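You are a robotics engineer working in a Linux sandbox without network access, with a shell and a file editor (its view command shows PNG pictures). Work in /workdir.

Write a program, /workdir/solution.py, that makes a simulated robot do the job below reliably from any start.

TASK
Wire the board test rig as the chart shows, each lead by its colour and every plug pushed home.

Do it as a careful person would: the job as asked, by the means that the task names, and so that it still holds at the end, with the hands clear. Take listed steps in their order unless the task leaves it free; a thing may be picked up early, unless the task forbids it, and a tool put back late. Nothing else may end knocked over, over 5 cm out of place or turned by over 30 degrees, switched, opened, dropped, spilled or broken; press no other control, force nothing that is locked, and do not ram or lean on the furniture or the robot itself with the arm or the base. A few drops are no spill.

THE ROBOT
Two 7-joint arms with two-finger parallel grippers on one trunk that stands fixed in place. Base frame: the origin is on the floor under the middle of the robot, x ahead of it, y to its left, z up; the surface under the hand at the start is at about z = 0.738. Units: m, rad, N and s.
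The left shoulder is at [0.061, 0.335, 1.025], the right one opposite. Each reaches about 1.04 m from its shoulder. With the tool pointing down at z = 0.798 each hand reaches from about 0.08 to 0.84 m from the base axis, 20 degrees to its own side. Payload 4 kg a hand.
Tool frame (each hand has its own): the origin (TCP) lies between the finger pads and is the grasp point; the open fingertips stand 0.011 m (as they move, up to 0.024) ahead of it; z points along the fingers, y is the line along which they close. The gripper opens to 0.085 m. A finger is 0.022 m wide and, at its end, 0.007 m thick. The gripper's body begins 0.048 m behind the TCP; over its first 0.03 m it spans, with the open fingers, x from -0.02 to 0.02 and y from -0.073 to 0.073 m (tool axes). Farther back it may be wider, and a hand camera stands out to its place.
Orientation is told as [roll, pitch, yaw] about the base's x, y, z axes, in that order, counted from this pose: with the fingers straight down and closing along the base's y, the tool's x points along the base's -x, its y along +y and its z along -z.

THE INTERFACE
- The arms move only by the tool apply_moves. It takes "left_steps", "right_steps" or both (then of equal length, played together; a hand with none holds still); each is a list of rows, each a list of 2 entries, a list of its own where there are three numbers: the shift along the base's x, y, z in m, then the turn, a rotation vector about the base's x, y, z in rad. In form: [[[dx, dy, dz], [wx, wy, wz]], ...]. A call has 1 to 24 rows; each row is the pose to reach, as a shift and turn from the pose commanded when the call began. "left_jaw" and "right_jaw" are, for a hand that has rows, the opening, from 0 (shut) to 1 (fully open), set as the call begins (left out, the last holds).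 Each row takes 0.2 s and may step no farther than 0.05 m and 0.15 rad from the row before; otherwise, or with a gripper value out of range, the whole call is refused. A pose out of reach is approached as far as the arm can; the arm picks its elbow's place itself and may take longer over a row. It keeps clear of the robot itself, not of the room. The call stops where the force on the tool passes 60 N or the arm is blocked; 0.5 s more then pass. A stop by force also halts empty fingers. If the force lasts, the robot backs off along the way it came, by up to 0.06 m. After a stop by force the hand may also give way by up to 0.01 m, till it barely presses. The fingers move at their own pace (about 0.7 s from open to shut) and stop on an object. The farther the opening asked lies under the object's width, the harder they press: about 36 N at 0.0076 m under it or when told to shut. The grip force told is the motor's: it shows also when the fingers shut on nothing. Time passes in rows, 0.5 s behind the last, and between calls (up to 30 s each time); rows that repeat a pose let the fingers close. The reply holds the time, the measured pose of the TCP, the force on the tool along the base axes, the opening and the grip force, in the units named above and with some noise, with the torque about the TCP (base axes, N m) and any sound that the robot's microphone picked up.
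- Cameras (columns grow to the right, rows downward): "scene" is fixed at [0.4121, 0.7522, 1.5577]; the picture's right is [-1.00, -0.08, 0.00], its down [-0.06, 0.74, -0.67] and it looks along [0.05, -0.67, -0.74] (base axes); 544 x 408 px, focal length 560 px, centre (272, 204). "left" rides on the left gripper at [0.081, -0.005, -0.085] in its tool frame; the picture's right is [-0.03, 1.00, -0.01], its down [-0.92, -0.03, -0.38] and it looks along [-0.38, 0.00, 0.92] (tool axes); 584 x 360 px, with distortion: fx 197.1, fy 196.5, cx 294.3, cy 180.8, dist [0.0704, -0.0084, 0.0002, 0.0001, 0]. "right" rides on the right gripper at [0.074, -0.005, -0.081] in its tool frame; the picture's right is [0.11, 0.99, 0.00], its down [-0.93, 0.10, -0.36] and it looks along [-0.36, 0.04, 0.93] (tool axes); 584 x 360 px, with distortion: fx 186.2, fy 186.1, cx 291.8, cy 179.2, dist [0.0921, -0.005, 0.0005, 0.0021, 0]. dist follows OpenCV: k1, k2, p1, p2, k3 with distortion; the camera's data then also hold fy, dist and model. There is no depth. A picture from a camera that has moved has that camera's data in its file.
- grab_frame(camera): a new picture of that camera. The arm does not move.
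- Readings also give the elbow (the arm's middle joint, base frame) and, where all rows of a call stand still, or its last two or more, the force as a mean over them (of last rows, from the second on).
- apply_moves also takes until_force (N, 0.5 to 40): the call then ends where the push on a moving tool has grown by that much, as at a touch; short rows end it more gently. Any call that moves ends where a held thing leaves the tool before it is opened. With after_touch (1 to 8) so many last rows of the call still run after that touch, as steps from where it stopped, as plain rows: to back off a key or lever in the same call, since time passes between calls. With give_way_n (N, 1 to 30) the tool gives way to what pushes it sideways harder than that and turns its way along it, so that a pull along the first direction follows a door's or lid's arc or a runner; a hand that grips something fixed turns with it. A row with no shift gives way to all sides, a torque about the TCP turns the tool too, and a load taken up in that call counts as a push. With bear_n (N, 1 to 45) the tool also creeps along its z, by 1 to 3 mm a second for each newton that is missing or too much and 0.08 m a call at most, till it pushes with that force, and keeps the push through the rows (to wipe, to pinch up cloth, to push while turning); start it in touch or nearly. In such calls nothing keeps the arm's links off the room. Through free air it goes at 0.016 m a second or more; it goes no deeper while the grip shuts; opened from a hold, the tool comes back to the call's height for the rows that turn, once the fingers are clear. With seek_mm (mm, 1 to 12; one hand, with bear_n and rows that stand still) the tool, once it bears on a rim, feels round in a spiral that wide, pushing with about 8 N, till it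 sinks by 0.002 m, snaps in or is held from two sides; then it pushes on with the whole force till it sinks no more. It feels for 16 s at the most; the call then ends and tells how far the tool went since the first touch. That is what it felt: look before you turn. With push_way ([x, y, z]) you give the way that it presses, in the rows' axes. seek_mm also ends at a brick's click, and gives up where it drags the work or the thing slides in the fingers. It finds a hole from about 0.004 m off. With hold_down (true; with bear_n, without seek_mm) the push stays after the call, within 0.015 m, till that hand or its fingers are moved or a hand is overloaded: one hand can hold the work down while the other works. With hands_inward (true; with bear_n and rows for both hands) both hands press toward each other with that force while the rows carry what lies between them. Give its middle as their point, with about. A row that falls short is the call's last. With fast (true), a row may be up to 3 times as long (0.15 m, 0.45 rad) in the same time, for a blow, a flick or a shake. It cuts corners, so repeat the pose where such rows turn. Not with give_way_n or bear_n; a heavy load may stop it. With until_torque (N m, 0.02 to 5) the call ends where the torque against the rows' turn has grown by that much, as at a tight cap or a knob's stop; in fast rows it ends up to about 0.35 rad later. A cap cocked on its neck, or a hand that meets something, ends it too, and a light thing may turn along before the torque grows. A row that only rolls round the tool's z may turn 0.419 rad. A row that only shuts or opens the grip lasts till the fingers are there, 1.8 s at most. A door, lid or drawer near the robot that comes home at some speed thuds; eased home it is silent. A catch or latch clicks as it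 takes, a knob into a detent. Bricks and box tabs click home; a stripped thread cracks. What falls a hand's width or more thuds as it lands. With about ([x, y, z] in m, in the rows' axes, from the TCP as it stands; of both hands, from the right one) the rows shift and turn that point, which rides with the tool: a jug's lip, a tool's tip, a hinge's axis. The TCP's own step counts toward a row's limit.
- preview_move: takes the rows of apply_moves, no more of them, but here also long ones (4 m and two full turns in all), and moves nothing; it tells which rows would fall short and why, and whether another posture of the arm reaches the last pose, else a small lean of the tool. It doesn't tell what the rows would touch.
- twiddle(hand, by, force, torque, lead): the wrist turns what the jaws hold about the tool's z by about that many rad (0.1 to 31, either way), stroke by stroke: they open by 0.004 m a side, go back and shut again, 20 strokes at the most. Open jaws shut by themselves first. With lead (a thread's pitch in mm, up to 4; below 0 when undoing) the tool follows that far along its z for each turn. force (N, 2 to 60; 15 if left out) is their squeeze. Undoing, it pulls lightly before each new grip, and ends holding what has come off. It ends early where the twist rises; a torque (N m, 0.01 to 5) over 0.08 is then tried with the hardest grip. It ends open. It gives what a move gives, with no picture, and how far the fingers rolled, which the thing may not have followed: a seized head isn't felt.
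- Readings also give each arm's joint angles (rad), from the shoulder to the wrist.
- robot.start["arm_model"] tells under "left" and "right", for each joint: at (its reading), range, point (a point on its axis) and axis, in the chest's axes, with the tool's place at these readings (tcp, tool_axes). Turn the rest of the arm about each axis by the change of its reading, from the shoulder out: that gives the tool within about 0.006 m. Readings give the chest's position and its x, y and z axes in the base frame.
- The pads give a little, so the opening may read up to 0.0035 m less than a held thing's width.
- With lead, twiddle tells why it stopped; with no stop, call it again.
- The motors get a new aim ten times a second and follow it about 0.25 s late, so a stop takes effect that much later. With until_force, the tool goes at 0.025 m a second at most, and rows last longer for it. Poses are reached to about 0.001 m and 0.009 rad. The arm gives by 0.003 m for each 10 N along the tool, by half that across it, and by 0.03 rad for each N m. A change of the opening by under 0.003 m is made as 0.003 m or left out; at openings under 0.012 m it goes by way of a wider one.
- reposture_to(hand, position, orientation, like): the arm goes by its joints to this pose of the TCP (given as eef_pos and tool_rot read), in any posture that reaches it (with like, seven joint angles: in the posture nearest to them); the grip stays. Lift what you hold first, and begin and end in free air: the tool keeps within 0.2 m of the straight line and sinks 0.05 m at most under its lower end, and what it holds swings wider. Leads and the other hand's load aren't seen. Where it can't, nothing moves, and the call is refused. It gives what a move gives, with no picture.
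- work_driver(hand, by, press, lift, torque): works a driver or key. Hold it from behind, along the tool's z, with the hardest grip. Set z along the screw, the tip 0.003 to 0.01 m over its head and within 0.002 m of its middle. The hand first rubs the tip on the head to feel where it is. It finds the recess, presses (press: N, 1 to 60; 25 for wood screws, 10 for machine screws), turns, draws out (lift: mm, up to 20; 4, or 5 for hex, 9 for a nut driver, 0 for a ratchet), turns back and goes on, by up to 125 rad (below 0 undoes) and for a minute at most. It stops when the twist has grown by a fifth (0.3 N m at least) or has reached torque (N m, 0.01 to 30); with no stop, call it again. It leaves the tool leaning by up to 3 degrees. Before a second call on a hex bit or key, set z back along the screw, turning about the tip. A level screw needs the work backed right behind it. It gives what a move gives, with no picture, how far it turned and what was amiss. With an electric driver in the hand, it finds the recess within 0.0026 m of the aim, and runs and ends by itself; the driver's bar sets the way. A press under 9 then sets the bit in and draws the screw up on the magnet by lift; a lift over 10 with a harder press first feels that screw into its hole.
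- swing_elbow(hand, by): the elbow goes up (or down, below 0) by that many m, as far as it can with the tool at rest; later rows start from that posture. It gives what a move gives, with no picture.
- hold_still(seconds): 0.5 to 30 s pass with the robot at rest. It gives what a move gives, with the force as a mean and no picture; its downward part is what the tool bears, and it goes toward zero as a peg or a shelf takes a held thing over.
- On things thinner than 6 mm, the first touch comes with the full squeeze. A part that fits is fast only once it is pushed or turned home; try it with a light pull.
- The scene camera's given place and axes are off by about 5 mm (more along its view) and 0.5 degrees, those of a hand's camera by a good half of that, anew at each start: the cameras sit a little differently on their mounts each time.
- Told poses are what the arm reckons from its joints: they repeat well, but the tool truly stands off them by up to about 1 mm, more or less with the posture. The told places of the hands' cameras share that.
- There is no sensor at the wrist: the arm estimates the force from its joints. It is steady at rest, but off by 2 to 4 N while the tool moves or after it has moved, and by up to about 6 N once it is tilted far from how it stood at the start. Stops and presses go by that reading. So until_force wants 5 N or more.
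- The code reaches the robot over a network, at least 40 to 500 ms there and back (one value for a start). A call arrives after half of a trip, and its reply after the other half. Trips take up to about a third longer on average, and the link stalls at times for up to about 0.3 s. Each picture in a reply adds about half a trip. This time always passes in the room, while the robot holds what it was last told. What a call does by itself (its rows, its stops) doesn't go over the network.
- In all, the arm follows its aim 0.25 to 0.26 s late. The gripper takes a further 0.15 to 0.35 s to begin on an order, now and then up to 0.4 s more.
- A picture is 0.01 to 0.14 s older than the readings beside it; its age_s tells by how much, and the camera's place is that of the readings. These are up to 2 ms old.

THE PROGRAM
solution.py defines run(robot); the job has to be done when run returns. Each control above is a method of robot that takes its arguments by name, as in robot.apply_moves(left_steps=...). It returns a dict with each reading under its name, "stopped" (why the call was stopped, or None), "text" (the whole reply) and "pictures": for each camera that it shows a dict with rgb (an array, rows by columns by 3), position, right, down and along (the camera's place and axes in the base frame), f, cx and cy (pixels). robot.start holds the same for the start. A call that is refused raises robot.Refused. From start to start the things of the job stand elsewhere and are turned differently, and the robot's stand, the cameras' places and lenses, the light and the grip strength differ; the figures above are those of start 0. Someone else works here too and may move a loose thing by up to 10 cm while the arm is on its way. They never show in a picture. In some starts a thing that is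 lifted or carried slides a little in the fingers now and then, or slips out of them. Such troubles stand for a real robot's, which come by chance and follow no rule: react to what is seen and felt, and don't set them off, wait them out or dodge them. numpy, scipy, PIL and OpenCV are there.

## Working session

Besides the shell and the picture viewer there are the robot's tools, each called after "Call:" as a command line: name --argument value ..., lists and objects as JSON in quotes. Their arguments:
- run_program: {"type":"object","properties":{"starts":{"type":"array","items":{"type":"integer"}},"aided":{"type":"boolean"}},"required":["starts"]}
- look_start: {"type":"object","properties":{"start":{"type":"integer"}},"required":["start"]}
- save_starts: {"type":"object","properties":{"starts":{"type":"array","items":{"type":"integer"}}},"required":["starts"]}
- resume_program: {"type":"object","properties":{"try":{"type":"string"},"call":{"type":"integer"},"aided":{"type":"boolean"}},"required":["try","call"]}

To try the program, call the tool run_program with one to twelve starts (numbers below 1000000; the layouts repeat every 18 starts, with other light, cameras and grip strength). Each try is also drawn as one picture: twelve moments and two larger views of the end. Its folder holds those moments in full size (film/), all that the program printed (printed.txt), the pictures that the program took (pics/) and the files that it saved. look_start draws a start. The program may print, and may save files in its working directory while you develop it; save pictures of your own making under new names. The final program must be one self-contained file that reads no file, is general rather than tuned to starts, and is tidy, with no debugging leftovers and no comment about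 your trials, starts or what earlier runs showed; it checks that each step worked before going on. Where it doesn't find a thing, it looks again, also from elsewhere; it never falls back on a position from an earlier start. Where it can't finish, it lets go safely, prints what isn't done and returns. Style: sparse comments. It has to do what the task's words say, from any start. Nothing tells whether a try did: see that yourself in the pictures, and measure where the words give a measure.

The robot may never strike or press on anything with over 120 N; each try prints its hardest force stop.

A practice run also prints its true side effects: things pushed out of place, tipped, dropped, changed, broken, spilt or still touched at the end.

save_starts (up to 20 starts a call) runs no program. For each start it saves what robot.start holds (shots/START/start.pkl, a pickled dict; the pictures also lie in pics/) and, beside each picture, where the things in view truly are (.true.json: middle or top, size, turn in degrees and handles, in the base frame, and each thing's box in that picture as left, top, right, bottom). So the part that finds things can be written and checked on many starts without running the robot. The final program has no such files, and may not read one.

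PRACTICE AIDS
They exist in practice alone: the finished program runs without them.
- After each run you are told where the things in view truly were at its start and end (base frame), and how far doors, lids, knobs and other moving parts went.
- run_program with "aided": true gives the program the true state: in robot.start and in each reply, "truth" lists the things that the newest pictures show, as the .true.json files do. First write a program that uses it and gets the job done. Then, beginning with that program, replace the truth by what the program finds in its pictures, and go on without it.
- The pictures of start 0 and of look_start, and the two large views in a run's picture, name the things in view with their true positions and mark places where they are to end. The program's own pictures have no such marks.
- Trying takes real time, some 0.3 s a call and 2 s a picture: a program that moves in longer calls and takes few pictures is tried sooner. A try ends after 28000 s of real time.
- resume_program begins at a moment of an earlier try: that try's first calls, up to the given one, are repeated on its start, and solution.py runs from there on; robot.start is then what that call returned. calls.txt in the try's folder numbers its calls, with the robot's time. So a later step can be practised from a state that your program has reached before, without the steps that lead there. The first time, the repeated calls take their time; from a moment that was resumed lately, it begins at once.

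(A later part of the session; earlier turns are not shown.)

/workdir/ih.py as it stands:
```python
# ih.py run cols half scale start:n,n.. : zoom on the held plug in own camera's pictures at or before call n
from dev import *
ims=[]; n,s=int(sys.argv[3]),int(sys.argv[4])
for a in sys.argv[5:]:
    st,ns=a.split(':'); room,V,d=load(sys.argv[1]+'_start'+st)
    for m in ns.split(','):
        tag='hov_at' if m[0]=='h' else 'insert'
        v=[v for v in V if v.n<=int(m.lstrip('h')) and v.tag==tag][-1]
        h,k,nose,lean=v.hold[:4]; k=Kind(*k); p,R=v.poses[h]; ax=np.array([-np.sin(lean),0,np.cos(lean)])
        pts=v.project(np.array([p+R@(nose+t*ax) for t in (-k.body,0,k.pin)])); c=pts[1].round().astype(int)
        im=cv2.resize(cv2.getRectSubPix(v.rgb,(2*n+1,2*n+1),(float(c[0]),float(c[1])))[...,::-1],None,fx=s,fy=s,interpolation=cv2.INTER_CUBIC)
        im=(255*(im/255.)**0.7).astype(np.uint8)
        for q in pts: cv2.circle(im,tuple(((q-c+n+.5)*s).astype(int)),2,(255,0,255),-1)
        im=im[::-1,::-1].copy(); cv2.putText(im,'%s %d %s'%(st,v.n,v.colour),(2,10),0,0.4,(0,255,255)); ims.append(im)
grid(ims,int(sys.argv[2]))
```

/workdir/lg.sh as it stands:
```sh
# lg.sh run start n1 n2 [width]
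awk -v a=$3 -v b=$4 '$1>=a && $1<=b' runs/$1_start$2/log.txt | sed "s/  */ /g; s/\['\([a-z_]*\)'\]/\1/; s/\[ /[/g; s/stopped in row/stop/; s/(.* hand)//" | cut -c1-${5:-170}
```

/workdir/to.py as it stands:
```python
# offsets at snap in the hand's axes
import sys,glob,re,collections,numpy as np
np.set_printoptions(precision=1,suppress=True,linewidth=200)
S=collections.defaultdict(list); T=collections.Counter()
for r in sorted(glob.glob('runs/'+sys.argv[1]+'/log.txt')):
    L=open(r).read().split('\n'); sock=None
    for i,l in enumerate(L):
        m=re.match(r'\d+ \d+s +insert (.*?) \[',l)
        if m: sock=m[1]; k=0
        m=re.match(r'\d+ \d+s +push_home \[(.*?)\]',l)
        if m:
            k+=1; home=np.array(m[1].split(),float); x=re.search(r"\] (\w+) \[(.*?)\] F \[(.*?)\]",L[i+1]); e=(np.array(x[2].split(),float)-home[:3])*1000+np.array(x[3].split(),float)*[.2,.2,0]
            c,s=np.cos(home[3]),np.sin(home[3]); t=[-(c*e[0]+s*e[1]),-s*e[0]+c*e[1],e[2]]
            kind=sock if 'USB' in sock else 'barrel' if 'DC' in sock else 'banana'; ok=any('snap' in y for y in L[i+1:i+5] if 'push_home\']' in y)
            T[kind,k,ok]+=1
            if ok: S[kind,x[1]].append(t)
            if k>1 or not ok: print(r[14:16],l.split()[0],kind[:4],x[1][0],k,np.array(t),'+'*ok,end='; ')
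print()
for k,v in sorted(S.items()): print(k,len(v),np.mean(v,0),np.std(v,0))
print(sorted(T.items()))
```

Call:
run_program --starts '[99,88,93,96,87,94,97,98]'

```text
start 99: the program ran to its end; ended at 1147 s after 453 calls; force stops 0; side effects: none; picture: runs/043_start99/film.png
truly, at the start (base frame, m): grey test lead middle [0.679, 0.065, 0.738]; grey barrel plug middle [0.632, 0.163, 0.74], turned 28.0 degrees; grey barrel plug middle [0.695, 0.17, 0.74], turned 177.0 degrees; red test lead middle [0.449, 0.2, 0.738]; red banana plug middle [0.48, 0.273, 0.74], turned 157.0 degrees; red banana plug middle [0.444, 0.312, 0.74], turned -31.0 degrees; yellow test lead middle [0.531, 0.217, 0.738]; yellow banana plug middle [0.552, 0.336, 0.74], turned -40.0 degrees; yellow banana plug middle [0.595, 0.288, 0.74], turned -45.0 degrees; black test lead middle [0.381, -0.313, 0.739]; black banana plug middle [0.49, -0.32, 0.74], turned -103.0 degrees; black banana plug middle [0.481, -0.359, 0.74], turned 114.0 degrees; blue test lead middle [0.283, -0.336, 0.739]; blue banana plug middle [0.384, -0.367, 0.74], turned 110.0 degrees; blue banana plug middle [0.334, -0.453, 0.74], turned 40.0 degrees; green test lead middle [0.376, -0.362, 0.739]
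truly, at the end (base frame, m): grey test lead middle [0.616, -0.036, 0.817]; grey barrel plug middle [0.621, 0.006, 0.794], turned -134.0 degrees; grey barrel plug middle [0.568, -0.059, 0.794], turned -3.0 degrees; red test lead middle [0.544, -0.163, 0.8]; red banana plug middle [0.485, -0.178, 0.79], turned 17.0 degrees; red banana plug middle [0.543, -0.095, 0.79], turned 111.0 degrees; yellow test lead middle [0.51, -0.151, 0.818]; yellow banana plug middle [0.452, -0.085, 0.792], turned 11.0 degrees; yellow banana plug middle [0.461, -0.212, 0.79], turned -14.0 degrees; black test lead middle [0.486, -0.092, 0.809]; black banana plug middle [0.477, -0.049, 0.79], turned -163.0 degrees; black banana plug middle [0.517, -0.131, 0.79], turned 71.0 degrees; blue test lead middle [0.409, -0.091, 0.82]; blue banana plug middle [0.417, -0.061, 0.79], turned -134.0 degrees; blue banana plug middle [0.361, -0.142, 0.79], turned 143.0 degrees; green test lead middle [0.421, -0.081, 0.824]
 
0 setbacks, 1147 s sim, 2615 s real

start 88: the program ran to its end; ended at 1198 s after 490 calls; force stops 0; side effects: none; picture: runs/043_start88/film.png
truly, at the start (base frame, m): grey test lead middle [0.62, 0.265, 0.749]; grey barrel plug middle [0.596, 0.37, 0.751], turned 5.0 degrees; grey barrel plug middle [0.635, 0.37, 0.751], turned -178.0 degrees; red test lead middle [0.374, 0.283, 0.749]; red banana plug middle [0.337, 0.386, 0.751], turned 11.0 degrees; red banana plug middle [0.377, 0.394, 0.751], turned -169.0 degrees; yellow test lead middle [0.461, 0.17, 0.748]; yellow banana plug middle [0.393, 0.257, 0.751], turned 25.0 degrees; yellow banana plug middle [0.429, 0.276, 0.751], turned -147.0 degrees; black test lead middle [0.548, -0.229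, 0.749]; black banana plug middle [0.645, -0.177, 0.751], turned -76.0 degrees; black banana plug middle [0.654, -0.216, 0.751], turned 105.0 degrees; blue test lead middle [0.673, -0.344, 0.75]; blue banana plug middle [0.77, -0.285, 0.751], turned 140.0 degrees; blue banana plug middle [0.74, -0.281, 0.751], turned 133.0 degrees; green test lead middle [0.495, -0.375, 0.749]
truly, at the end (base frame, m): grey test lead middle [0.543, 0.136, 0.828]; grey barrel plug middle [0.595, 0.12, 0.804], turned -80.0 degrees; grey barrel plug middle [0.565, 0.198, 0.805], turned -85.0 degrees; red test lead middle [0.67, 0.055, 0.809]; red banana plug middle [0.614, 0.08, 0.801], turned 56.0 degrees; red banana plug middle [0.657, -0.011, 0.801], turned 11.0 degrees; yellow test lead middle [0.61, -0.018, 0.835]; yellow banana plug middle [0.561, 0.006, 0.801], turned 122.0 degrees; yellow banana plug middle [0.676, -0.049, 0.801], turned -9.0 degrees; black test lead middle [0.582, 0.052, 0.831]; black banana plug middle [0.633, 0.04, 0.801], turned 77.0 degrees; black banana plug middle [0.542, 0.045, 0.801], turned 37.0 degrees; blue test lead middle [0.553, -0.048, 0.82]; blue banana plug middle [0.565, -0.102, 0.801], turned 62.0 degrees; blue banana plug middle [0.523, -0.012, 0.801], turned -123.0 degrees; green test lead middle [0.544, -0.027, 0.815]
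 
0 setbacks, 1198 s sim, 2964 s real

start 93: the program ran to its end; ended at 1770 s after 654 calls; force stops 0; side effects: none; picture: runs/043_start93/film.png
truly, at the start (base frame, m): grey test lead middle [0.666, 0.28, 0.749]; grey barrel plug middle [0.682, 0.365, 0.751], turned -170.0 degrees; grey barrel plug middle [0.707, 0.378, 0.751], turned 160.0 degrees; red test lead middle [0.494, 0.283, 0.75]; red banana plug middle [0.494, 0.405, 0.751], turned -157.0 degrees; red banana plug middle [0.496, 0.365, 0.751], turned -10.0 degrees; yellow test lead middle [0.53, 0.329, 0.749]; yellow banana plug middle [0.569, 0.433, 0.751], turned -37.0 degrees; yellow banana plug middle [0.601, 0.409, 0.751], turned 144.0 degrees; black test lead middle [0.441, -0.227, 0.749]; black banana plug middle [0.55, -0.236, 0.751], turned -105.0 degrees; black banana plug middle [0.539, -0.274, 0.751], turned 75.0 degrees; blue test lead middle [0.312, -0.2, 0.747]; blue banana plug middle [0.428, -0.233, 0.751], turned 59.0 degrees; blue banana plug middle [0.372, -0.28, 0.751], turned 75.0 degrees; green test lead middle [0.414, -0.4, 0.751]
truly, at the end (base frame, m): grey test lead middle [0.652, 0.104, 0.816]; grey barrel plug middle [0.688, 0.141, 0.805], turned 62.0 degrees; grey barrel plug middle [0.674, 0.058, 0.804], turned -90.0 degrees; red test lead middle [0.706, -0.036, 0.815]; red banana plug middle [0.66, -0.086, 0.801], turned -10.0 degrees; red banana plug middle [0.67, 0.014, 0.801], turned -64.0 degrees; yellow test lead middle [0.587, -0.1, 0.824]; yellow banana plug middle [0.586, -0.022, 0.801], turned -161.0 degrees; yellow banana plug middle [0.656, -0.128, 0.801], turned -40.0 degrees; black test lead middle [0.585, 0.009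, 0.818]; black banana plug middle [0.59, 0.022, 0.801], turned 8.0 degrees; black banana plug middle [0.665, -0.03, 0.801], turned 128.0 degrees; blue test lead middle [0.536, -0.077, 0.819]; blue banana plug middle [0.535, -0.116, 0.801], turned 125.0 degrees; blue banana plug middle [0.544, -0.018, 0.801], turned 9.0 degrees; green test lead middle [0.493, 0.0, 0.827]
541 grey lead: its second plug had to be laid out anew. 
7 setbacks, 1770 s sim, 4586 s real

start 96: the program ran to its end; ended at 2202 s after 793 calls; force stops 0; side effects: rig black lead b is still touched; rig red lead is still touched; rig black lead is still touched; picture: runs/043_start96/film.png
truly, at the start (base frame, m): grey test lead middle [0.498, 0.336, 0.733]; grey barrel plug middle [0.44, 0.437, 0.735], turned 15.0 degrees; grey barrel plug middle [0.459, 0.407, 0.735], turned -136.0 degrees; red test lead middle [0.372, 0.288, 0.733]; red banana plug middle [0.296, 0.354, 0.735], turned 34.0 degrees; red banana plug middle [0.337, 0.398, 0.735], turned -163.0 degrees; yellow test lead middle [0.461, 0.174, 0.732]; yellow banana plug middle [0.452, 0.284, 0.735], turned -84.0 degrees; yellow banana plug middle [0.492, 0.28, 0.736], turned 165.0 degrees; black test lead middle [0.403, -0.244, 0.733]; black banana plug middle [0.507, -0.209, 0.735], turned -84.0 degrees; black banana plug middle [0.51, -0.249, 0.735], turned -90.0 degrees; blue test lead middle [0.497, -0.261, 0.733]; blue banana plug middle [0.582, -0.192, 0.735], turned -65.0 degrees; blue banana plug middle [0.599, -0.228, 0.735], turned 115.0 degrees; green test lead middle [0.39, -0.363, 0.733]
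truly, at the end (base frame, m): grey test lead middle [0.576, 0.075, 0.81]; grey barrel plug middle [0.553, 0.145, 0.789], turned -48.0 degrees; grey barrel plug middle [0.532, 0.063, 0.789], turned -173.0 degrees; red test lead middle [0.476, -0.054, 0.817]; red banana plug middle [0.524, 0.02, 0.785], turned -26.0 degrees; red banana plug middle [0.506, -0.079, 0.785], turned -25.0 degrees; yellow test lead middle [0.48, -0.063, 0.813]; yellow banana plug middle [0.498, -0.121, 0.785], turned 155.0 degrees; yellow banana plug middle [0.437, -0.009, 0.785], turned -14.0 degrees; black test lead middle [0.495, -0.142, 0.782]; black banana plug middle [0.588, -0.264, 0.735], turned -137.0 degrees; black banana plug middle [0.516, -0.023, 0.785], turned 132.0 degrees; blue test lead middle [0.42, -0.035, 0.82]; blue banana plug middle [0.378, -0.099, 0.785], turned 160.0 degrees; blue banana plug middle [0.396, -0.001, 0.785], turned -70.0 degrees; green test lead middle [0.433, -0.165, 0.768]
SystemError: time 
14 setbacks, 2202 s sim, 4726 s real

start 87: the program ran to its end; ended at 1150 s after 429 calls; force stops 0; side effects: none; picture: runs/043_start87/film.png
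truly, at the start (base frame, m): grey test lead middle [0.62, 0.284, 0.744]; grey barrel plug middle [0.658, 0.386, 0.746], turned 174.0 degrees; grey barrel plug middle [0.637, 0.367, 0.746], turned 23.0 degrees; red test lead middle [0.468, 0.228, 0.744]; red banana plug middle [0.477, 0.316, 0.746], turned -19.0 degrees; red banana plug middle [0.494, 0.34, 0.746], turned -13.0 degrees; yellow test lead middle [0.526, 0.291, 0.744]; yellow banana plug middle [0.54, 0.4, 0.746], turned -21.0 degrees; yellow banana plug middle [0.578, 0.386, 0.746], turned 159.0 degrees; black test lead middle [0.402, -0.256, 0.744]; black banana plug middle [0.507, -0.275, 0.746], turned -109.0 degrees; black banana plug middle [0.496, -0.313, 0.746], turned 72.0 degrees; blue test lead middle [0.317, -0.264, 0.745]; blue banana plug middle [0.408, -0.326, 0.746], turned -129.0 degrees; blue banana plug middle [0.371, -0.356, 0.746], turned -162.0 degrees; green test lead middle [0.334, -0.428, 0.744]
truly, at the end (base frame, m): grey test lead middle [0.581, 0.051, 0.815]; grey barrel plug middle [0.61, 0.114, 0.799], turned -123.0 degrees; grey barrel plug middle [0.613, 0.03, 0.799], turned -6.0 degrees; red test lead middle [0.591, -0.081, 0.822]; red banana plug middle [0.618, -0.014, 0.796], turned 57.0 degrees; red banana plug middle [0.629, -0.114, 0.796], turned -10.0 degrees; yellow test lead middle [0.541, -0.116, 0.83]; yellow banana plug middle [0.543, -0.066, 0.796], turned -111.0 degrees; yellow banana plug middle [0.633, -0.156, 0.796], turned -51.0 degrees; black test lead middle [0.537, -0.049, 0.831]; black banana plug middle [0.538, -0.022, 0.796], turned 12.0 degrees; black banana plug middle [0.622, -0.057, 0.796], turned 69.0 degrees; blue test lead middle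 [0.475, -0.128, 0.825]; blue banana plug middle [0.512, -0.169, 0.796], turned 93.0 degrees; blue banana plug middle [0.501, -0.07, 0.796], turned -124.0 degrees; green test lead middle [0.527, -0.095, 0.817]
 
0 setbacks, 1150 s sim, 2620 s real

start 94: the program ran to its end; ended at 1320 s after 514 calls; force stops 0; side effects: none; picture: runs/043_start94/film.png
truly, at the start (base frame, m): grey test lead middle [0.515, 0.337, 0.737]; grey barrel plug middle [0.545, 0.409, 0.739], turned -58.0 degrees; grey barrel plug middle [0.609, 0.415, 0.739], turned 143.0 degrees; red test lead middle [0.368, 0.308, 0.737]; red banana plug middle [0.36, 0.409, 0.739], turned -2.0 degrees; red banana plug middle [0.393, 0.421, 0.739], turned 175.0 degrees; yellow test lead middle [0.439, 0.357, 0.738]; yellow banana plug middle [0.439, 0.477, 0.739], turned -27.0 degrees; yellow banana plug middle [0.49, 0.442, 0.739], turned -32.0 degrees; black test lead middle [0.393, -0.217, 0.738]; black banana plug middle [0.513, -0.201, 0.739], turned -79.0 degrees; black banana plug middle [0.482, -0.257, 0.739], turned 84.0 degrees; blue test lead middle [0.278, -0.301, 0.737]; blue banana plug middle [0.379, -0.218, 0.74], turned 25.0 degrees; blue banana plug middle [0.368, -0.296, 0.739], turned 121.0 degrees; green test lead middle [0.442, -0.247, 0.741]
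truly, at the end (base frame, m): grey test lead middle [0.498, 0.135, 0.807]; grey barrel plug middle [0.521, 0.135, 0.793], turned 85.0 degrees; grey barrel plug middle [0.503, 0.217, 0.793], turned -86.0 degrees; red test lead middle [0.577, 0.059, 0.815]; red banana plug middle [0.534, 0.092, 0.789], turned -142.0 degrees; red banana plug middle [0.562, -0.004, 0.789], turned -27.0 degrees; yellow test lead middle [0.509, -0.039, 0.832]; yellow banana plug middle [0.469, 0.028, 0.789], turned -173.0 degrees; yellow banana plug middle [0.574, -0.045, 0.789], turned -26.0 degrees; black test lead middle [0.521, 0.048, 0.821]; black banana plug middle [0.457, 0.07, 0.789], turned -127.0 degrees; black banana plug middle [0.546, 0.05, 0.789], turned -13.0 degrees; blue test lead middle [0.426, -0.037, 0.824]; blue banana plug middle [0.429, 0.016, 0.789], turned 174.0 degrees; blue banana plug middle [0.457, -0.079, 0.789], turned 149.0 degrees; green test lead middle [0.449, 0.012, 0.814]
404 black lead: the plug didn't go into BAT -. 
1 setbacks, 1320 s sim, 3248 s real

start 97: the program ran to its end; ended at 1384 s after 502 calls; force stops 0; side effects: none; picture: runs/043_start97/film.png
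truly, at the start (base frame, m): grey test lead middle [0.55, 0.32, 0.752]; grey barrel plug middle [0.548, 0.427, 0.755], turned -11.0 degrees; grey barrel plug middle [0.588, 0.42, 0.755], turned 172.0 degrees; red test lead middle [0.334, 0.319, 0.754]; red banana plug middle [0.283, 0.408, 0.755], turned 28.0 degrees; red banana plug middle [0.301, 0.413, 0.755], turned -52.0 degrees; yellow test lead middle [0.366, 0.359, 0.753]; yellow banana plug middle [0.344, 0.467, 0.755], turned 3.0 degrees; yellow banana plug middle [0.384, 0.468, 0.755], turned -178.0 degrees; black test lead middle [0.414, -0.172, 0.753]; black banana plug middle [0.517, -0.153, 0.755], turned -87.0 degrees; black banana plug middle [0.521, -0.193, 0.755], turned 96.0 degrees; blue test lead middle [0.306, -0.274, 0.751]; blue banana plug middle [0.406, -0.166, 0.755], turned 143.0 degrees; blue banana plug middle [0.393, -0.317, 0.755], turned 105.0 degrees; green test lead middle [0.459, -0.255, 0.753]
truly, at the end (base frame, m): grey test lead middle [0.5, 0.236, 0.818]; grey barrel plug middle [0.529, 0.259, 0.808], turned 156.0 degrees; grey barrel plug middle [0.503, 0.179, 0.808], turned -8.0 degrees; red test lead middle [0.527, 0.089, 0.831]; red banana plug middle [0.468, 0.038, 0.805], turned 144.0 degrees; red banana plug middle [0.492, 0.137, 0.805], turned 160.0 degrees; yellow test lead middle [0.423, 0.046, 0.827]; yellow banana plug middle [0.404, 0.113, 0.805], turned 157.0 degrees; yellow banana plug middle [0.459, -0.002, 0.805], turned 7.0 degrees; black test lead middle [0.484, 0.152, 0.841]; black banana plug middle [0.415, 0.155, 0.805], turned 4.0 degrees; black banana plug middle [0.482, 0.094, 0.805], turned 178.0 degrees; blue test lead middle [0.367,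 0.1, 0.818]; blue banana plug middle [0.363, 0.123, 0.805], turned -122.0 degrees; blue banana plug middle [0.34, 0.026, 0.805], turned -17.0 degrees; green test lead middle [0.385, 0.104, 0.819]
 
0 setbacks, 1384 s sim, 3119 s real

start 98: the program ran to its end; ended at 1778 s after 686 calls; force stops 0; side effects: none; picture: runs/043_start98/film.png
truly, at the start (base frame, m): grey test lead middle [0.662, 0.046, 0.735]; grey barrel plug middle [0.627, 0.138, 0.737], turned -69.0 degrees; grey barrel plug middle [0.655, 0.138, 0.736], turned -131.0 degrees; red test lead middle [0.546, 0.182, 0.735]; red banana plug middle [0.499, 0.255, 0.736], turned 4.0 degrees; red banana plug middle [0.504, 0.295, 0.736], turned -163.0 degrees; yellow test lead middle [0.601, 0.245, 0.734]; yellow banana plug middle [0.55, 0.357, 0.736], turned 5.0 degrees; yellow banana plug middle [0.655, 0.347, 0.736], turned -175.0 degrees; black test lead middle [0.511, -0.357, 0.735]; black banana plug middle [0.608, -0.34, 0.736], turned 148.0 degrees; black banana plug middle [0.59, -0.388, 0.736], turned -156.0 degrees; blue test lead middle [0.455, -0.385, 0.736]; blue banana plug middle [0.521, -0.393, 0.737], turned 52.0 degrees; blue banana plug middle [0.572, -0.416, 0.737], turned 154.0 degrees; green test lead middle [0.48, -0.508, 0.734]
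truly, at the end (base frame, m): grey test lead middle [0.672, -0.051, 0.819]; grey barrel plug middle [0.647, -0.003, 0.79], turned -167.0 degrees; grey barrel plug middle [0.629, -0.086, 0.79], turned -136.0 degrees; red test lead middle [0.574, -0.179, 0.802]; red banana plug middle [0.623, -0.129, 0.786], turned 72.0 degrees; red banana plug middle [0.61, -0.229, 0.786], turned -53.0 degrees; yellow test lead middle [0.553, -0.201, 0.816]; yellow banana plug middle [0.538, -0.162, 0.786], turned 108.0 degrees; yellow banana plug middle [0.604, -0.271, 0.786], turned -48.0 degrees; black test lead middle [0.547, -0.162, 0.814]; black banana plug middle [0.544, -0.118, 0.786], turned 114.0 degrees; black banana plug middle [0.617, -0.173, 0.786], turned 69.0 degrees; blue test lead middle [0.515, -0.221, 0.809]; blue banana plug middle [0.483, -0.255, 0.786], turned -101.0 degrees; blue banana plug middle [0.496, -0.156, 0.786], turned 123.0 degrees; green test lead middle [0.486, -0.148, 0.806]
525 white lead: the plug didn't go into FLASHER USB. 
4 setbacks, 1778 s sim, 4475 s real
```

```bash
cd /workdir
python3 ev.py '043*'; python3 to.py '043_*'
```

```text
043_start87:  

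043_start88: 219:free_lead 222:rig[ 3.4 -0.7] 0.5 245:rig[-8.5 -0. ] 1.0 290:free_lead 317:rig[-5.   2.1] 1.0 418:free_lead 446:rig[-3.3  2.2] 2.0 475:rigNone None 480:reach@leave_plug 

043_start93: 309:rigNone None 354:reach@insert 355:grey/ack with the grey lead: the right hand didn't get there: out of reach.@push_home 356:grey/noway@put_down 405:reach@insert 406:grey/ack with the grey lead: the right hand didn't get there: out of reach.@push_home 407:grey/noway@put_down 452:reach@insert 453:grey/ack with the grey lead: the right hand didn't get there: out of reach.@push_home 454:grey/noway@put_down 512:unplug 517:pop 522:rigNone None 541:grey/RELAY@leave_plug 569:rigNone None 

043_start94: 298:rigNone None*3 404:blak/NOSEAT@push_home 473:rigNone None 478:reach@leave_plug 499:rigNone None 

043_start96: 46:free_lead 72:rig[-4.   1.1] 1.0 118:redd/noway@pick 150:rigNone None 207:gren/noway@lay_out 244:rigNone None 257:gren/DROP@push_home 291:blue/noway@lay_out 343:drag 347:blue/badhold@drag 360:drag 364:blue/badhold@drag 377:drag 384:thud 451:drag 497:gren/NOSEAT@push_home 509:rig[ 8.2 -7.5] 2.5 515:drag*2 529:gren/badhold@drag 547:drag 551:gren/badhold@drag 568:drag 572:gren/badhold@drag 589:drag 593:gren/badhold@drag 608:drag 612:gren/badhold@drag 668:rigNone None*2 743:drag 747:blak/badhold@drag 765:drag 791:rigNone None 793:TRACEBACK 

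043_start97: 296:free_lead 322:rig[-2.9  1.5] 1.0 367:free_lead 393:rigNone None 435:drag 463:rigNone None 

043_start98: 105:blue/noway@lay_out 249:blue/NOSEAT@push_home 364:free_lead 391:rig[-2.7  3. ] 2.0 416:unplug 422:pop 434:grey/RELAY@leave_plug 460:rigNone None*2 525:whie/NOSEAT@push_home 559:rigNone None 585:drag 609:rigNone None*3 

043_start99: 194:rigNone None*3 386:free_lead 413:rigNone None*2 

93 340 barr r 1 [ 1.4 -1.3  3. ] ; 93 347 barr r 2 [ -6.   10.7 -10.4] ; 93 392 barr r 1 [ 3.4 -1.   2.2] ; 93 399 barr r 2 [ 3.1 -0.2  0.1] ; 93 439 barr r 1 [-4.8  2.2 -9.6] ; 93 445 barr r 2 [-3.7 -6.3 -9.5] ; 93 487 barr r 1 [ 2.8  0.4 -0.6] ; 93 493 barr r 2 [-0.3 -0.3 -5.8] +; 93 523 barr l 1 [3.7 0.3 3.3] ; 93 529 barr l 2 [2.8 0.4 0.8] ; 93 535 barr l 3 [ 2.9 -0.7 -7.2] +; 93 629 bana l 1 [ 4.9  1.1 10.3] ; 93 635 bana l 2 [4.  0.4 0.2] +; 93 641 bana l 3 [ 3.4  0.5 -7.8] +; 94 385 bana l 1 [-5.3  3.2 -6.9] ; 94 391 bana l 2 [-0.5 -4.9 -7.4] ; 94 398 bana l 3 [-0.9  6.8 -7.6] ; 96 245 bana l 1 [ 0.8  2.6 -7.9] ; 96 252 bana l 2 [ 0.4 -0.2 19.7] ; 96 477 bana l 1 [ 6.3 -0.7 11.1] ; 96 484 bana l 2 [ 3.5  3.6 -9. ] ; 96 491 bana l 3 [ -6.3  -2.3 -11.3] ; 97 89 JIG  r 1 [-0.3  0.2  4.9] ; 97 96 JIG  r 2 [ 2.   0.1 -1.5] +; 98 229 bana l 1 [  1.   -5.1 -10.3] ; 98 236 bana l 2 [ -6.1  -1.3 -10.4] ; 98 243 bana l 3 [  3.8   5.3 -10. ] ; 98 507 FLAS l 1 [-0.3  0.4 15.8] ; 98 512 FLAS l 2 [-8.2  0.1  8.2] ; 98 519 FLAS l 3 [-2.   7.   6.9] ; 98 560 FLAS r 1 [-0.3 -0.2  7.3] ; 98 567 FLAS r 2 [ 8.1 -1.4  3.5] ; 98 574 FLAS r 3 [ 4.7  0.2 -3.2] +; 99 256 bana l 2 [ 0.3  0.3 -3.5] +; 
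('FLASHER USB', 'left') 6 [ 0.3 -0.3  1. ] [0.5 0.7 2.5]
('FLASHER USB', 'right') 2 [ 2.1  0.1 -1.9] [2.7 0.2 1.3]
('JIG USB', 'left') 3 [0.6 0.1 1.9] [0.1 0.2 2. ]
('JIG USB', 'right') 5 [0.6 0.2 1.5] [0.8 0.4 2.8]
('banana', 'left') 62 [0.4 0.3 0.4] [1.4 0.7 2.6]
('banana', 'right') 18 [-0.7  0.1 -0.7] [1.  0.4 1.9]
('barrel', 'left') 2 [ 1.3 -0.4 -4.2] [1.5 0.3 3. ]
('barrel', 'right') 16 [-0.1  0.1 -1.1] [1.  0.4 2. ]
[(('FLASHER USB', 1, False), 2), (('FLASHER USB', 1, True), 7), (('FLASHER USB', 2, False), 2), (('FLASHER USB', 3, False), 1), (('FLASHER USB', 3, True), 1), (('JIG USB', 1, False), 1), (('JIG USB', 1, True), 7), (('JIG USB', 2, True), 1), (('banana', 1, False), 5), (('banana', 1, True), 77), (('banana', 2, False), 4), (('banana', 2, True), 2), (('banana', 3, False), 3), (('banana', 3, True), 1), (('barrel', 1, False), 5), (('barrel', 1, True), 16), (('barrel', 2, False), 4), (('barrel', 2, True), 1), (('barrel', 3, True), 1)]
```

```bash
cd /workdir && for a in "94 372 392" "96 236 258" "98 215 236" "96 468 484"; do set -- $a; echo == $1; bash lg.sh 043 $1 $2 $3 215 | grep -v "push_home \[" | sed 's/the left tool went since the first touch/went/; s/the right tool went since the first touch/went/'; done; cat mv.py
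```

```text
== 94
373 950s pick right [0.612 -0.2363 0.7591] F [0.2 0. 2.4] w 0.0099 
374 954s hand_over BAT - [-0.0174 -0.0781 0.11 ]
379 965s hand_over left [0.5775 0.1055 1.0024] F [1. -0.3 -0.4] w 0.0095 
382 971s insert BAT - [-0.0174 -0.0781 0.11 ]
384 975s rig [-0.1 0. ] 0.0 
386 989s push_home left [0.4562 0.0635 0.8121] F [0.6 -0.8 1.6] w 0.0095 {'bear_n': 28, 'seek_mm': 4} went: [-0.0008, -0.0049, -0.0248] stop 4 : it sank and bears again, or is hel
387 990s push_home left [0.456 0.0636 0.8097] F [-3.5 2.9 40.2] w 0.0095 {'bear_n': 45}
392 1018s push_home left [0.4524 0.0728 0.8116] F [0.8 -4.2 7.9] w 0.0095 {'bear_n': 34, 'seek_mm': 6} went: [-0.0052, 0.0035, 0.0005]
== 96
237 685s hand_over left [0.5371 0.0504 1.2104] F [-0.8 5.3 0.3] w 0.0096 
240 692s lay_out 
242 699s insert VOLTMETER - [0.0059 -0.0396 0.035 ]
244 702s rig None None 
246 725s push_home left [0.375 -0.0453 0.808 ] F [4.6 2.3 6.2] w 0.0099 {'bear_n': 28, 'seek_mm': 4} went: [-0.0009, -0.0031, -0.003]
248 728s push_home left [0.3736 -0.0455 0.8065] F [-3.6 6.4 40.3] w 0.0099 {'bear_n': 45}
250 731s insert left [0.371 -0.0426 0.8349] F [0.6 1.2 -3.4] w 0.0096 stop 8 : the held thing left the tool; the commanded pose is now the measured one
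253 738s push_home left [0.3772 -0.0423 0.8356] F [-0.9 0.2 -1.6] w 0.0093 {'bear_n': 34, 'seek_mm': 6} stop 2 : the held thing left the tool; the commanded pose is now the measured one
256 743s insert left [0.3752 -0.0577 0.8339] F [-2. 1.4 -2.6] w 0.0093 stop 9 : the held thing left the tool; the commanded pose is now the measured one
257 743s PRINT Setback with the green lead: the left hand didn't get there: stop 9 : the held thing left the tool; the commanded pose is now the measured one.
257 743s lay_aside
258 746s put_down 0.4
== 98
217 538s pick right [0.4986 -0.3822 0.7567] F [0.6 0. 0.8] w 0.0097 
218 542s hand_over TEST + [-0.079 0.0125 0.11 ]
223 558s hand_over left [0.5155 -0.0996 1.0009] F [0.2 2.5 -0.6] w 0.0097 
226 564s insert TEST + [-0.079 0.0125 0.11 ]
228 568s rig [-0.9 1.2] 0.0 
230 588s push_home left [0.4994 -0.1513 0.8065] F [-4. -3.6 8.8] w 0.0015 {'bear_n': 28, 'seek_mm': 4} went: [-0.0005, 0.0057, -0.0033]
232 590s push_home left [0.5006 -0.1505 0.8063] F [-7.4 7.9 34.1] w 0.0015 {'bear_n': 45}
233 591s push_home left [0.5001 -0.1496 0.8062] F [2.7 -5.1 8.5] w 0.0015 
== 96
471 1337s hand_over left [0.405 0.0514 0.9994] F [0.8 2.5 1.1] w 0.0099 
474 1344s insert TEST - [-0.0781 0.0172 0.11 ]
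476 1347s rig [2.2 2.8] 0.0 
478 1367s push_home left [0.4055 0.0596 0.827 ] F [-2.9 2.4 5.6] w 0.0099 {'bear_n': 28, 'seek_mm': 4} went: [0.0061, 0.0027, -0.0066]
480 1370s push_home left [0.4006 0.0572 0.8115] F [-7.7 -1.6 15.9] w 0.0093 {'bear_n': 45}
# mv.py run cols scale start:n[,n..] ... : pictures taken at or just before call n
from dev import *
ims=[]
for a in sys.argv[4:]:
    s,ns=a.split(':'); room,V,d=load(sys.argv[1]+'_start'+s)
    for n in ns.split(','):
        if n[0]=='s': v=min([v for v in V if v.camera=='scene'],key=lambda v:abs(v.n-int(n[1:])))
        else: v=[v for v in V if v.n<=int(n) and v.camera!='scene'][-1]
        im=pic(v,float(sys.argv[3])); cv2.putText(im,s,(3,28),0,0.5,(0,255,255)); ims.append(im)
grid(ims,int(sys.argv[2]))
```

```bash
cd /workdir && python3 ih.py 043 4 75 2 94:h378,384 96:h236,244 98:h222,228 96:h470,476
```

```text
(no output)
```

View /workdir/tmp/a.png

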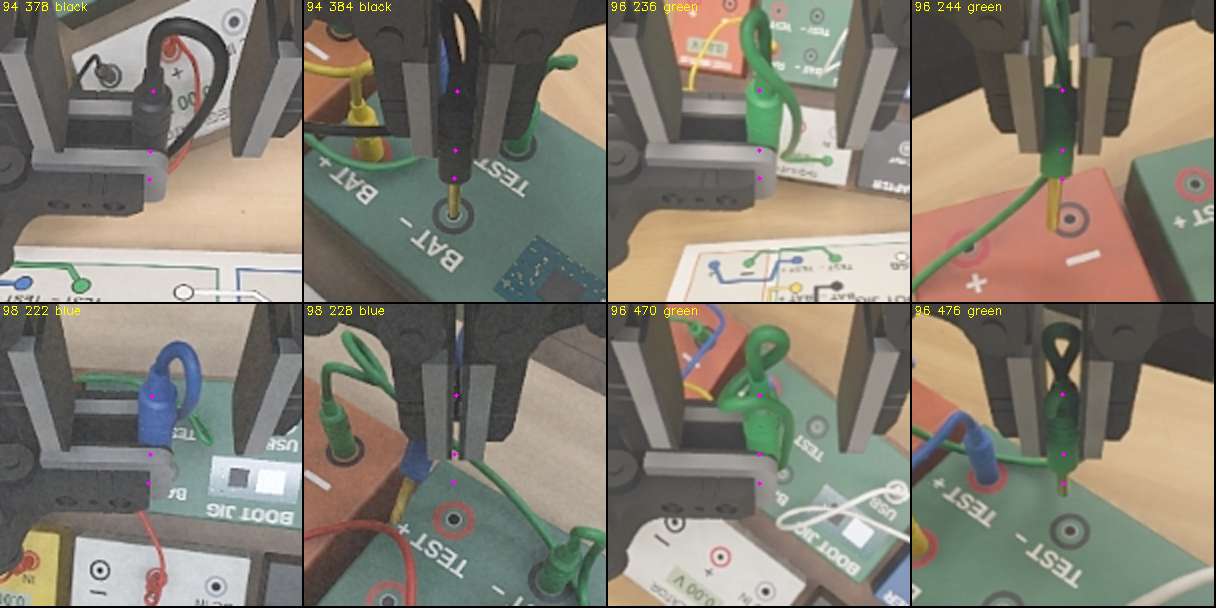

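```bash
cd /workdir && bash lg.sh 043 96 105 119 150; echo; bash lg.sh 043 96 196 232 150 | grep -v rig; echo; bash lg.sh 043 96 280 455 150 | grep -v "rig \|look_around\|check_rig\|clear_hands\|take_plug\|push_home\|leave_plug\|pull"
```

```text
107 280s begin_lead
107 280s look_around 
111 286s take_plug 
111 286s close_view left red/banana10 [0.3009 0.3461 0.7365] hd125 s0.93 
117 314s pick left red/banana10 [0.2998 0.3472 0.7365] hd125 s0.93 0.0236 
118 314s PRINT Setback with the red lead: the left arm finds no clear way on.
118 314s clear_hands

197 554s pull [0.5036 -0.3243 0.7861 3.3289 0. 0. ] [0.5036 -0.3243 0.8161 3.3289 0. 0. ] [0.5061 -0.3013 0.9336 2.7429 -0.1333 0. ] [0.5112 -0.2553 1
198 572s hand_over VOLTMETER - [-0.0001 -0.04 0.035 ]
203 585s hand_over left [0.537 0.0497 1.2091] F [-1.2 2.6 -0.6] w 0.0099 
206 592s lay_out 
207 592s PRINT Setback with the green lead: the left arm finds no clear way on.
207 592s lay_aside
208 596s put_down 0.4
212 605s clear_hands
220 622s begin_lead
220 622s look_around 
226 634s take_plug 
231 654s pull [0.555 -0.3122 0.7861 2.6875 0. 0. ] [0.555 -0.3122 0.8161 2.6875 0. 0. ] [0.5404 -0.2932 0.9336 2.3152 -0.1333 0. ] [0.5112 -0.2553 1.1
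232 672s hand_over VOLTMETER - [-0.0001 -0.04 0.035 ]

281 806s pick right [0.6048 -0.2243 0.7562] F [1.4 3.1 0.2] w 0.0096 
282 824s hand_over VOLTMETER + [0.0015 -0.04 0.035 ]
287 837s hand_over left [0.5374 0.0999 1.2099] F [-0.1 3.2 -1.8] w 0.0099 
290 844s lay_out 
291 844s PRINT Setback with the blue lead: the left arm finds no clear way on.
291 844s lay_aside
292 848s put_down 0.4
304 874s begin_lead
310 886s close_view right blue/banana10 [0.6718 -0.2654 0.7365] hd-40 s0.91 
312 902s pick right blue/banana10 [0.6718 -0.2665 0.7365] hd-41 s0.94 0.0236 
315 908s pick right [0.6841 -0.2762 0.7562] F [0.9 2. 0.1] w 0.0099 
317 934s hand_over VOLTMETER + [0.0147 -0.0372 0.035 ]
322 947s hand_over left [0.5367 0.05 1.2097] F [-3.1 1.5 0.2] w 0.0096 
325 954s lay_out 
327 962s insert VOLTMETER + [0.0147 -0.0372 0.035 ]
336 989s finish_lead
336 989s fetch_near [0.4545 -0.3084 0.7317] blue
341 1000s move_aside blue
341 1000s close_view right blue/cord3 [0.3993 -0.2116 0.7365] hd-47 s0.50 
343 1006s drag right blue/cord3 [0.4216 -0.2008 0.7334] hd-120 s0.75 
346 1014s drag right [0.4213 -0.2026 0.7571] F [3.3 2.3 4.4] w 0.0 
347 1014s PRINT Setback with the blue lead: the right hand doesn't hold it as it should.
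355 1033s finish_lead
355 1033s fetch_near [0.3993 -0.2116 0.7365] blue
358 1040s move_aside blue
358 1040s close_view right blue/cord3 [0.4311 -0.2001 0.7334] hd-120 s0.66 
360 1045s drag right blue/cord3 [0.4252 -0.2038 0.7334] hd-120 s0.73 
362 1051s drag right [0.4245 -0.206 0.7575] F [-0.2 1.4 7.2] w 0.0141 
363 1052s drag right [0.4246 -0.2055 0.7571] F [-0.9 2. 6.1] w 0.0 
364 1052s PRINT Setback with the blue lead: the right hand doesn't hold it as it should.
372 1071s finish_lead
372 1071s fetch_near [0.4311 -0.2001 0.7334] blue
375 1080s move_aside blue
375 1080s close_view right blue/cord3 [0.4165 -0.1514 0.7334] hd-38 s0.80 
375 1080s close_view right blue/cord3 [0.4345 -0.1814 0.7334] hd-90 s0.64 
377 1085s drag right blue/cord3 [0.434 -0.1823 0.7334] hd-90 s0.72 
380 1092s drag right [0.4345 -0.1847 0.7549] F [1.3 1.5 0.3] w 0.0013 
381 1095s drag right [0.5067 -0.196 0.7641] F [-1. 1.7 12.8] w 0.0013 
384 1102s fetch_near right [0.5136 -0.199 0.9051] F [1.2 2.3 -0.3] w 0.0205 heard: thud
385 1102s close_view right blue/banana10 [0.5031 -0.2453 0.7365] hd-13 s0.93 
387 1106s pick right blue/banana10 [0.5028 -0.2448 0.7365] hd-13 s0.95 0.0236 [0.3659 -0.0851 0.7817]
390 1112s pick right [0.5185 -0.2478 0.7559] F [0.5 2.6 -0.1] w 0.0099 
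391 1116s hand_over TEST + [-0.0781 0.0172 0.11 ]
396 1129s hand_over left [0.3972 0.0608 1. ] F [-0.7 3.5 -1.2] w 0.0099 
403 1147s insert TEST + [-0.0781 0.0172 0.11 ]
412 1165s begin_lead
416 1173s close_view right green/banana10 [0.6455 -0.284 0.7365] hd70 s0.92 
418 1186s pick right green/banana10 [0.6443 -0.2854 0.7365] hd71 s0.95 0.0236 
421 1192s pick right [0.649 -0.2707 0.7561] F [0.6 1.9 -0.3] w 0.0096 
423 1211s hand_over VOLTMETER - [0.015 -0.0371 0.035 ]
428 1224s hand_over left [0.538 0.0496 1.2092] F [-1.6 5. -0.2] w 0.0099 
431 1231s lay_out 
433 1238s insert VOLTMETER - [0.015 -0.0371 0.035 ]
445 1276s finish_lead
445 1276s fetch_near [0.4734 -0.2874 0.7317] green
449 1284s move_aside green
449 1284s close_view right green/cord3 [0.5029 -0.1659 0.7365] hd-131 s0.50 
451 1289s drag right green/cord3 [0.4696 -0.1622 0.7334] hd-90 s0.80 
454 1296s drag right [0.4693 -0.165 0.755 ] F [1.4 0.7 0.8] w 0.0016 
455 1299s drag right [0.5112 -0.2214 0.764 ] F [-6.3 4.5 14.2] w 0.0016 
```

```bash
cd /workdir && python3 mv.py 043 3 0.75 96:335,343,377,515,525,547
```

```text
(no output)
```

View /workdir/tmp/a.png

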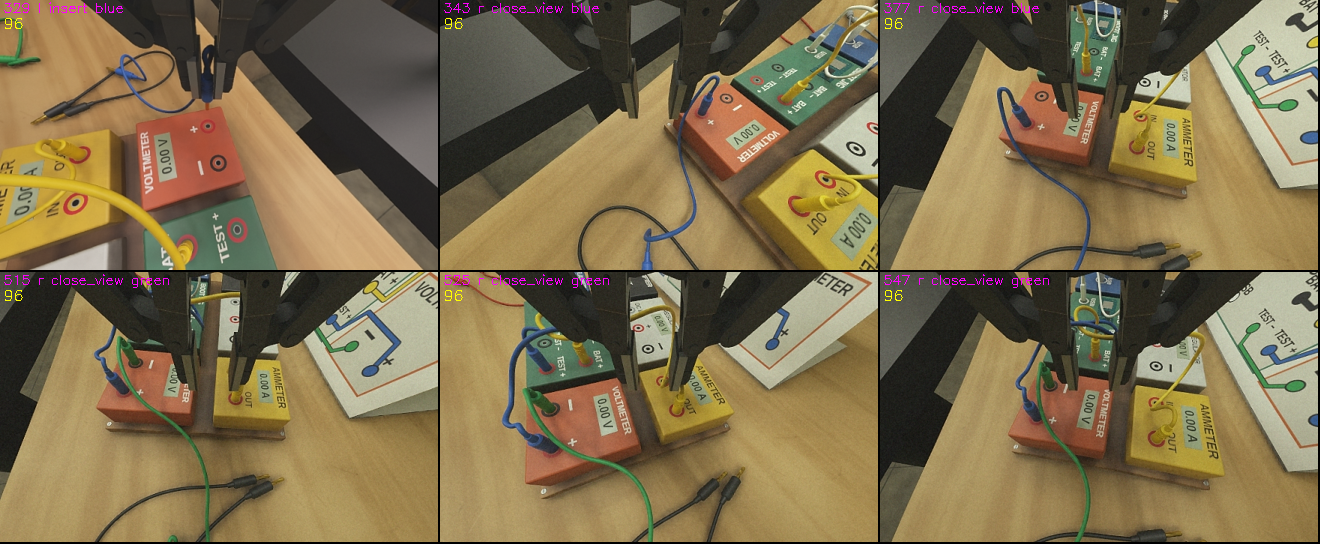

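```bash
cd /workdir && bash lg.sh 043 96 497 793 130 | grep -v "rig \|look_around\|check_rig\|clear_hands\|take_plug\|push_home\|leave_plug\|pull\|finish_lead\|move_aside\|close_view\|hand_over left" | cut -d' ' -f1,3- | sed 's/Setback with the//'; python3 mv.py 043 3 0.75 96:341,449,513,523,545,741
```

```text
497 PRINT  green lead: the plug didn't go into TEST -.
497 lay_aside
498 put_down 0.17
499 put_down left [0.4517 -0.2764 0.78 ] F [-3.4 13.1 3.5] w 0.0096 
509 fetch_near [0.452 -0.2809 0.932 ] green
515 drag right green/cord3 [0.4574 -0.2051 0.7334] hd-90 s0.73 
518 drag right [0.4576 -0.2075 0.7576] F [0.1 1.2 5.3] w 0.0016 
525 drag right green/cord3 [0.4299 -0.1722 0.7334] hd-90 s0.84 
528 drag right [0.4301 -0.1745 0.7546] F [1.6 1.7 0.1] w 0.0 
529 PRINT  green lead: the right hand doesn't hold it as it should.
537 fetch_near [0.4314 -0.1762 0.7334] green
547 drag right green/cord3 [0.4315 -0.1741 0.7334] hd-90 s0.82 
550 drag right [0.4311 -0.1766 0.7548] F [1.4 0.3 0.9] w 0.0 
551 PRINT  green lead: the right hand doesn't hold it as it should.
559 fetch_near [0.431 -0.1695 0.7334] green
568 drag right green/cord3 [0.433 -0.1737 0.7334] hd-90 s0.82 
571 drag right [0.4329 -0.1762 0.7548] F [0.9 1.2 0.5] w 0.0 
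572 PRINT  green lead: the right hand doesn't hold it as it should.
580 fetch_near [0.4323 -0.1713 0.7334] green
589 drag right green/cord3 [0.4337 -0.1729 0.7334] hd-90 s0.82 
592 drag right [0.4341 -0.1752 0.755 ] F [1.9 1. 0.3] w 0.0 
593 PRINT  green lead: the right hand doesn't hold it as it should.
601 fetch_near [0.4338 -0.171 0.7334] green
608 drag right green/cord3 [0.4233 -0.2062 0.7334] hd-113 s0.74 
610 drag right [0.4226 -0.2085 0.7573] F [0.6 -0.3 8.3] w 0.0141 
611 drag right [0.4237 -0.2087 0.7572] F [1. -0.4 4.1] w 0.0003 
612 PRINT  green lead: the right hand doesn't hold it as it should.
620 begin_lead
627 pick left red/banana10 [0.3367 0.3903 0.7365] hd94 s0.93 0.0236 
630 pick left [0.3358 0.4061 0.7558] F [-0.8 0. 1.5] w 0.0096 
631 hand_over AMMETER IN [-0.0047 -0.0397 0.035 ]
636 hand_over right [0.5461 0.0298 1.2086] F [2.4 -2.4 0.8] w 0.0096 
639 lay_out 
641 insert AMMETER IN [-0.0047 -0.0397 0.035 ]
650 fetch_near [0.4816 -0.2949 0.7317] red
654 pick right red/banana10 [0.5053 -0.327 0.7365] hd-90 s0.93 0.0236 [0.5072 -0.0769 0.7817]
657 pick right [0.5054 -0.3419 0.7559] F [1.5 0.9 -0.1] w 0.0096 
658 hand_over REGULATOR + [0.0788 -0.0138 0.11 ]
666 insert REGULATOR + [0.0788 -0.0138 0.11 ]
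677 begin_lead
683 pick left grey/barrel10 [0.4394 0.434 0.7367] hd108 s0.80 0.024 
686 pick left [0.4345 0.4487 0.7555] F [0.8 0.6 0.3] w 0.0099 
687 hand_over DC OUT [-0.0259 0.0305 0.035 ]
692 hand_over right [0.5507 -0.0292 1.2085] F [3.9 -2.3 1.2] w 0.0099 
695 lay_out 
697 insert DC OUT [-0.0259 0.0305 0.035 ]
706 fetch_near [0.3882 0.3411 0.7317] grey
711 pick left grey/barrel10 [0.3876 0.361 0.7367] hd120 s0.90 0.024 [0.5526 0.1476 0.7817]
714 pick left [0.38 0.3744 0.7557] F [0.4 1.9 0.8] w 0.0099 
715 hand_over DC IN [0.0776 -0.0194 0.11 ]
720 hand_over right [0.585 0.0905 0.9984] F [1.5 -0.2 2.4] w 0.0099 
723 insert DC IN [0.0776 -0.0194 0.11 ]
732 begin_lead
737 fetch_near [0.5132 -0.2123 0.7365] black
743 drag right black/cord3 [0.4502 -0.2019 0.7334] hd-7 s0.79 
746 drag right [0.4517 -0.2026 0.7564] F [1.4 -1.6 6.1] w 0.0 
747 PRINT  black lead: the right hand doesn't hold it as it should.
755 begin_lead
759 fetch_near [0.5139 -0.2131 0.7365] black
765 drag right black/cord3 [0.4147 -0.2695 0.7334] hd23 s0.77 
768 drag right [0.417 -0.2689 0.7549] F [1.1 0.4 0.9] w 0.0026 
775 pick right black/banana10 [0.5041 -0.2589 0.7365] hd51 s0.90 0.0236 
778 pick right [0.5141 -0.2467 0.7558] F [1. 1.5 -0.4] w 0.0099 
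779 hand_over REGULATOR - [0.0005 -0.04 0.035 ]
787 lay_out 
789 insert REGULATOR - [0.0005 -0.04 0.035 ]
793 Traceback (most recent call last):
```

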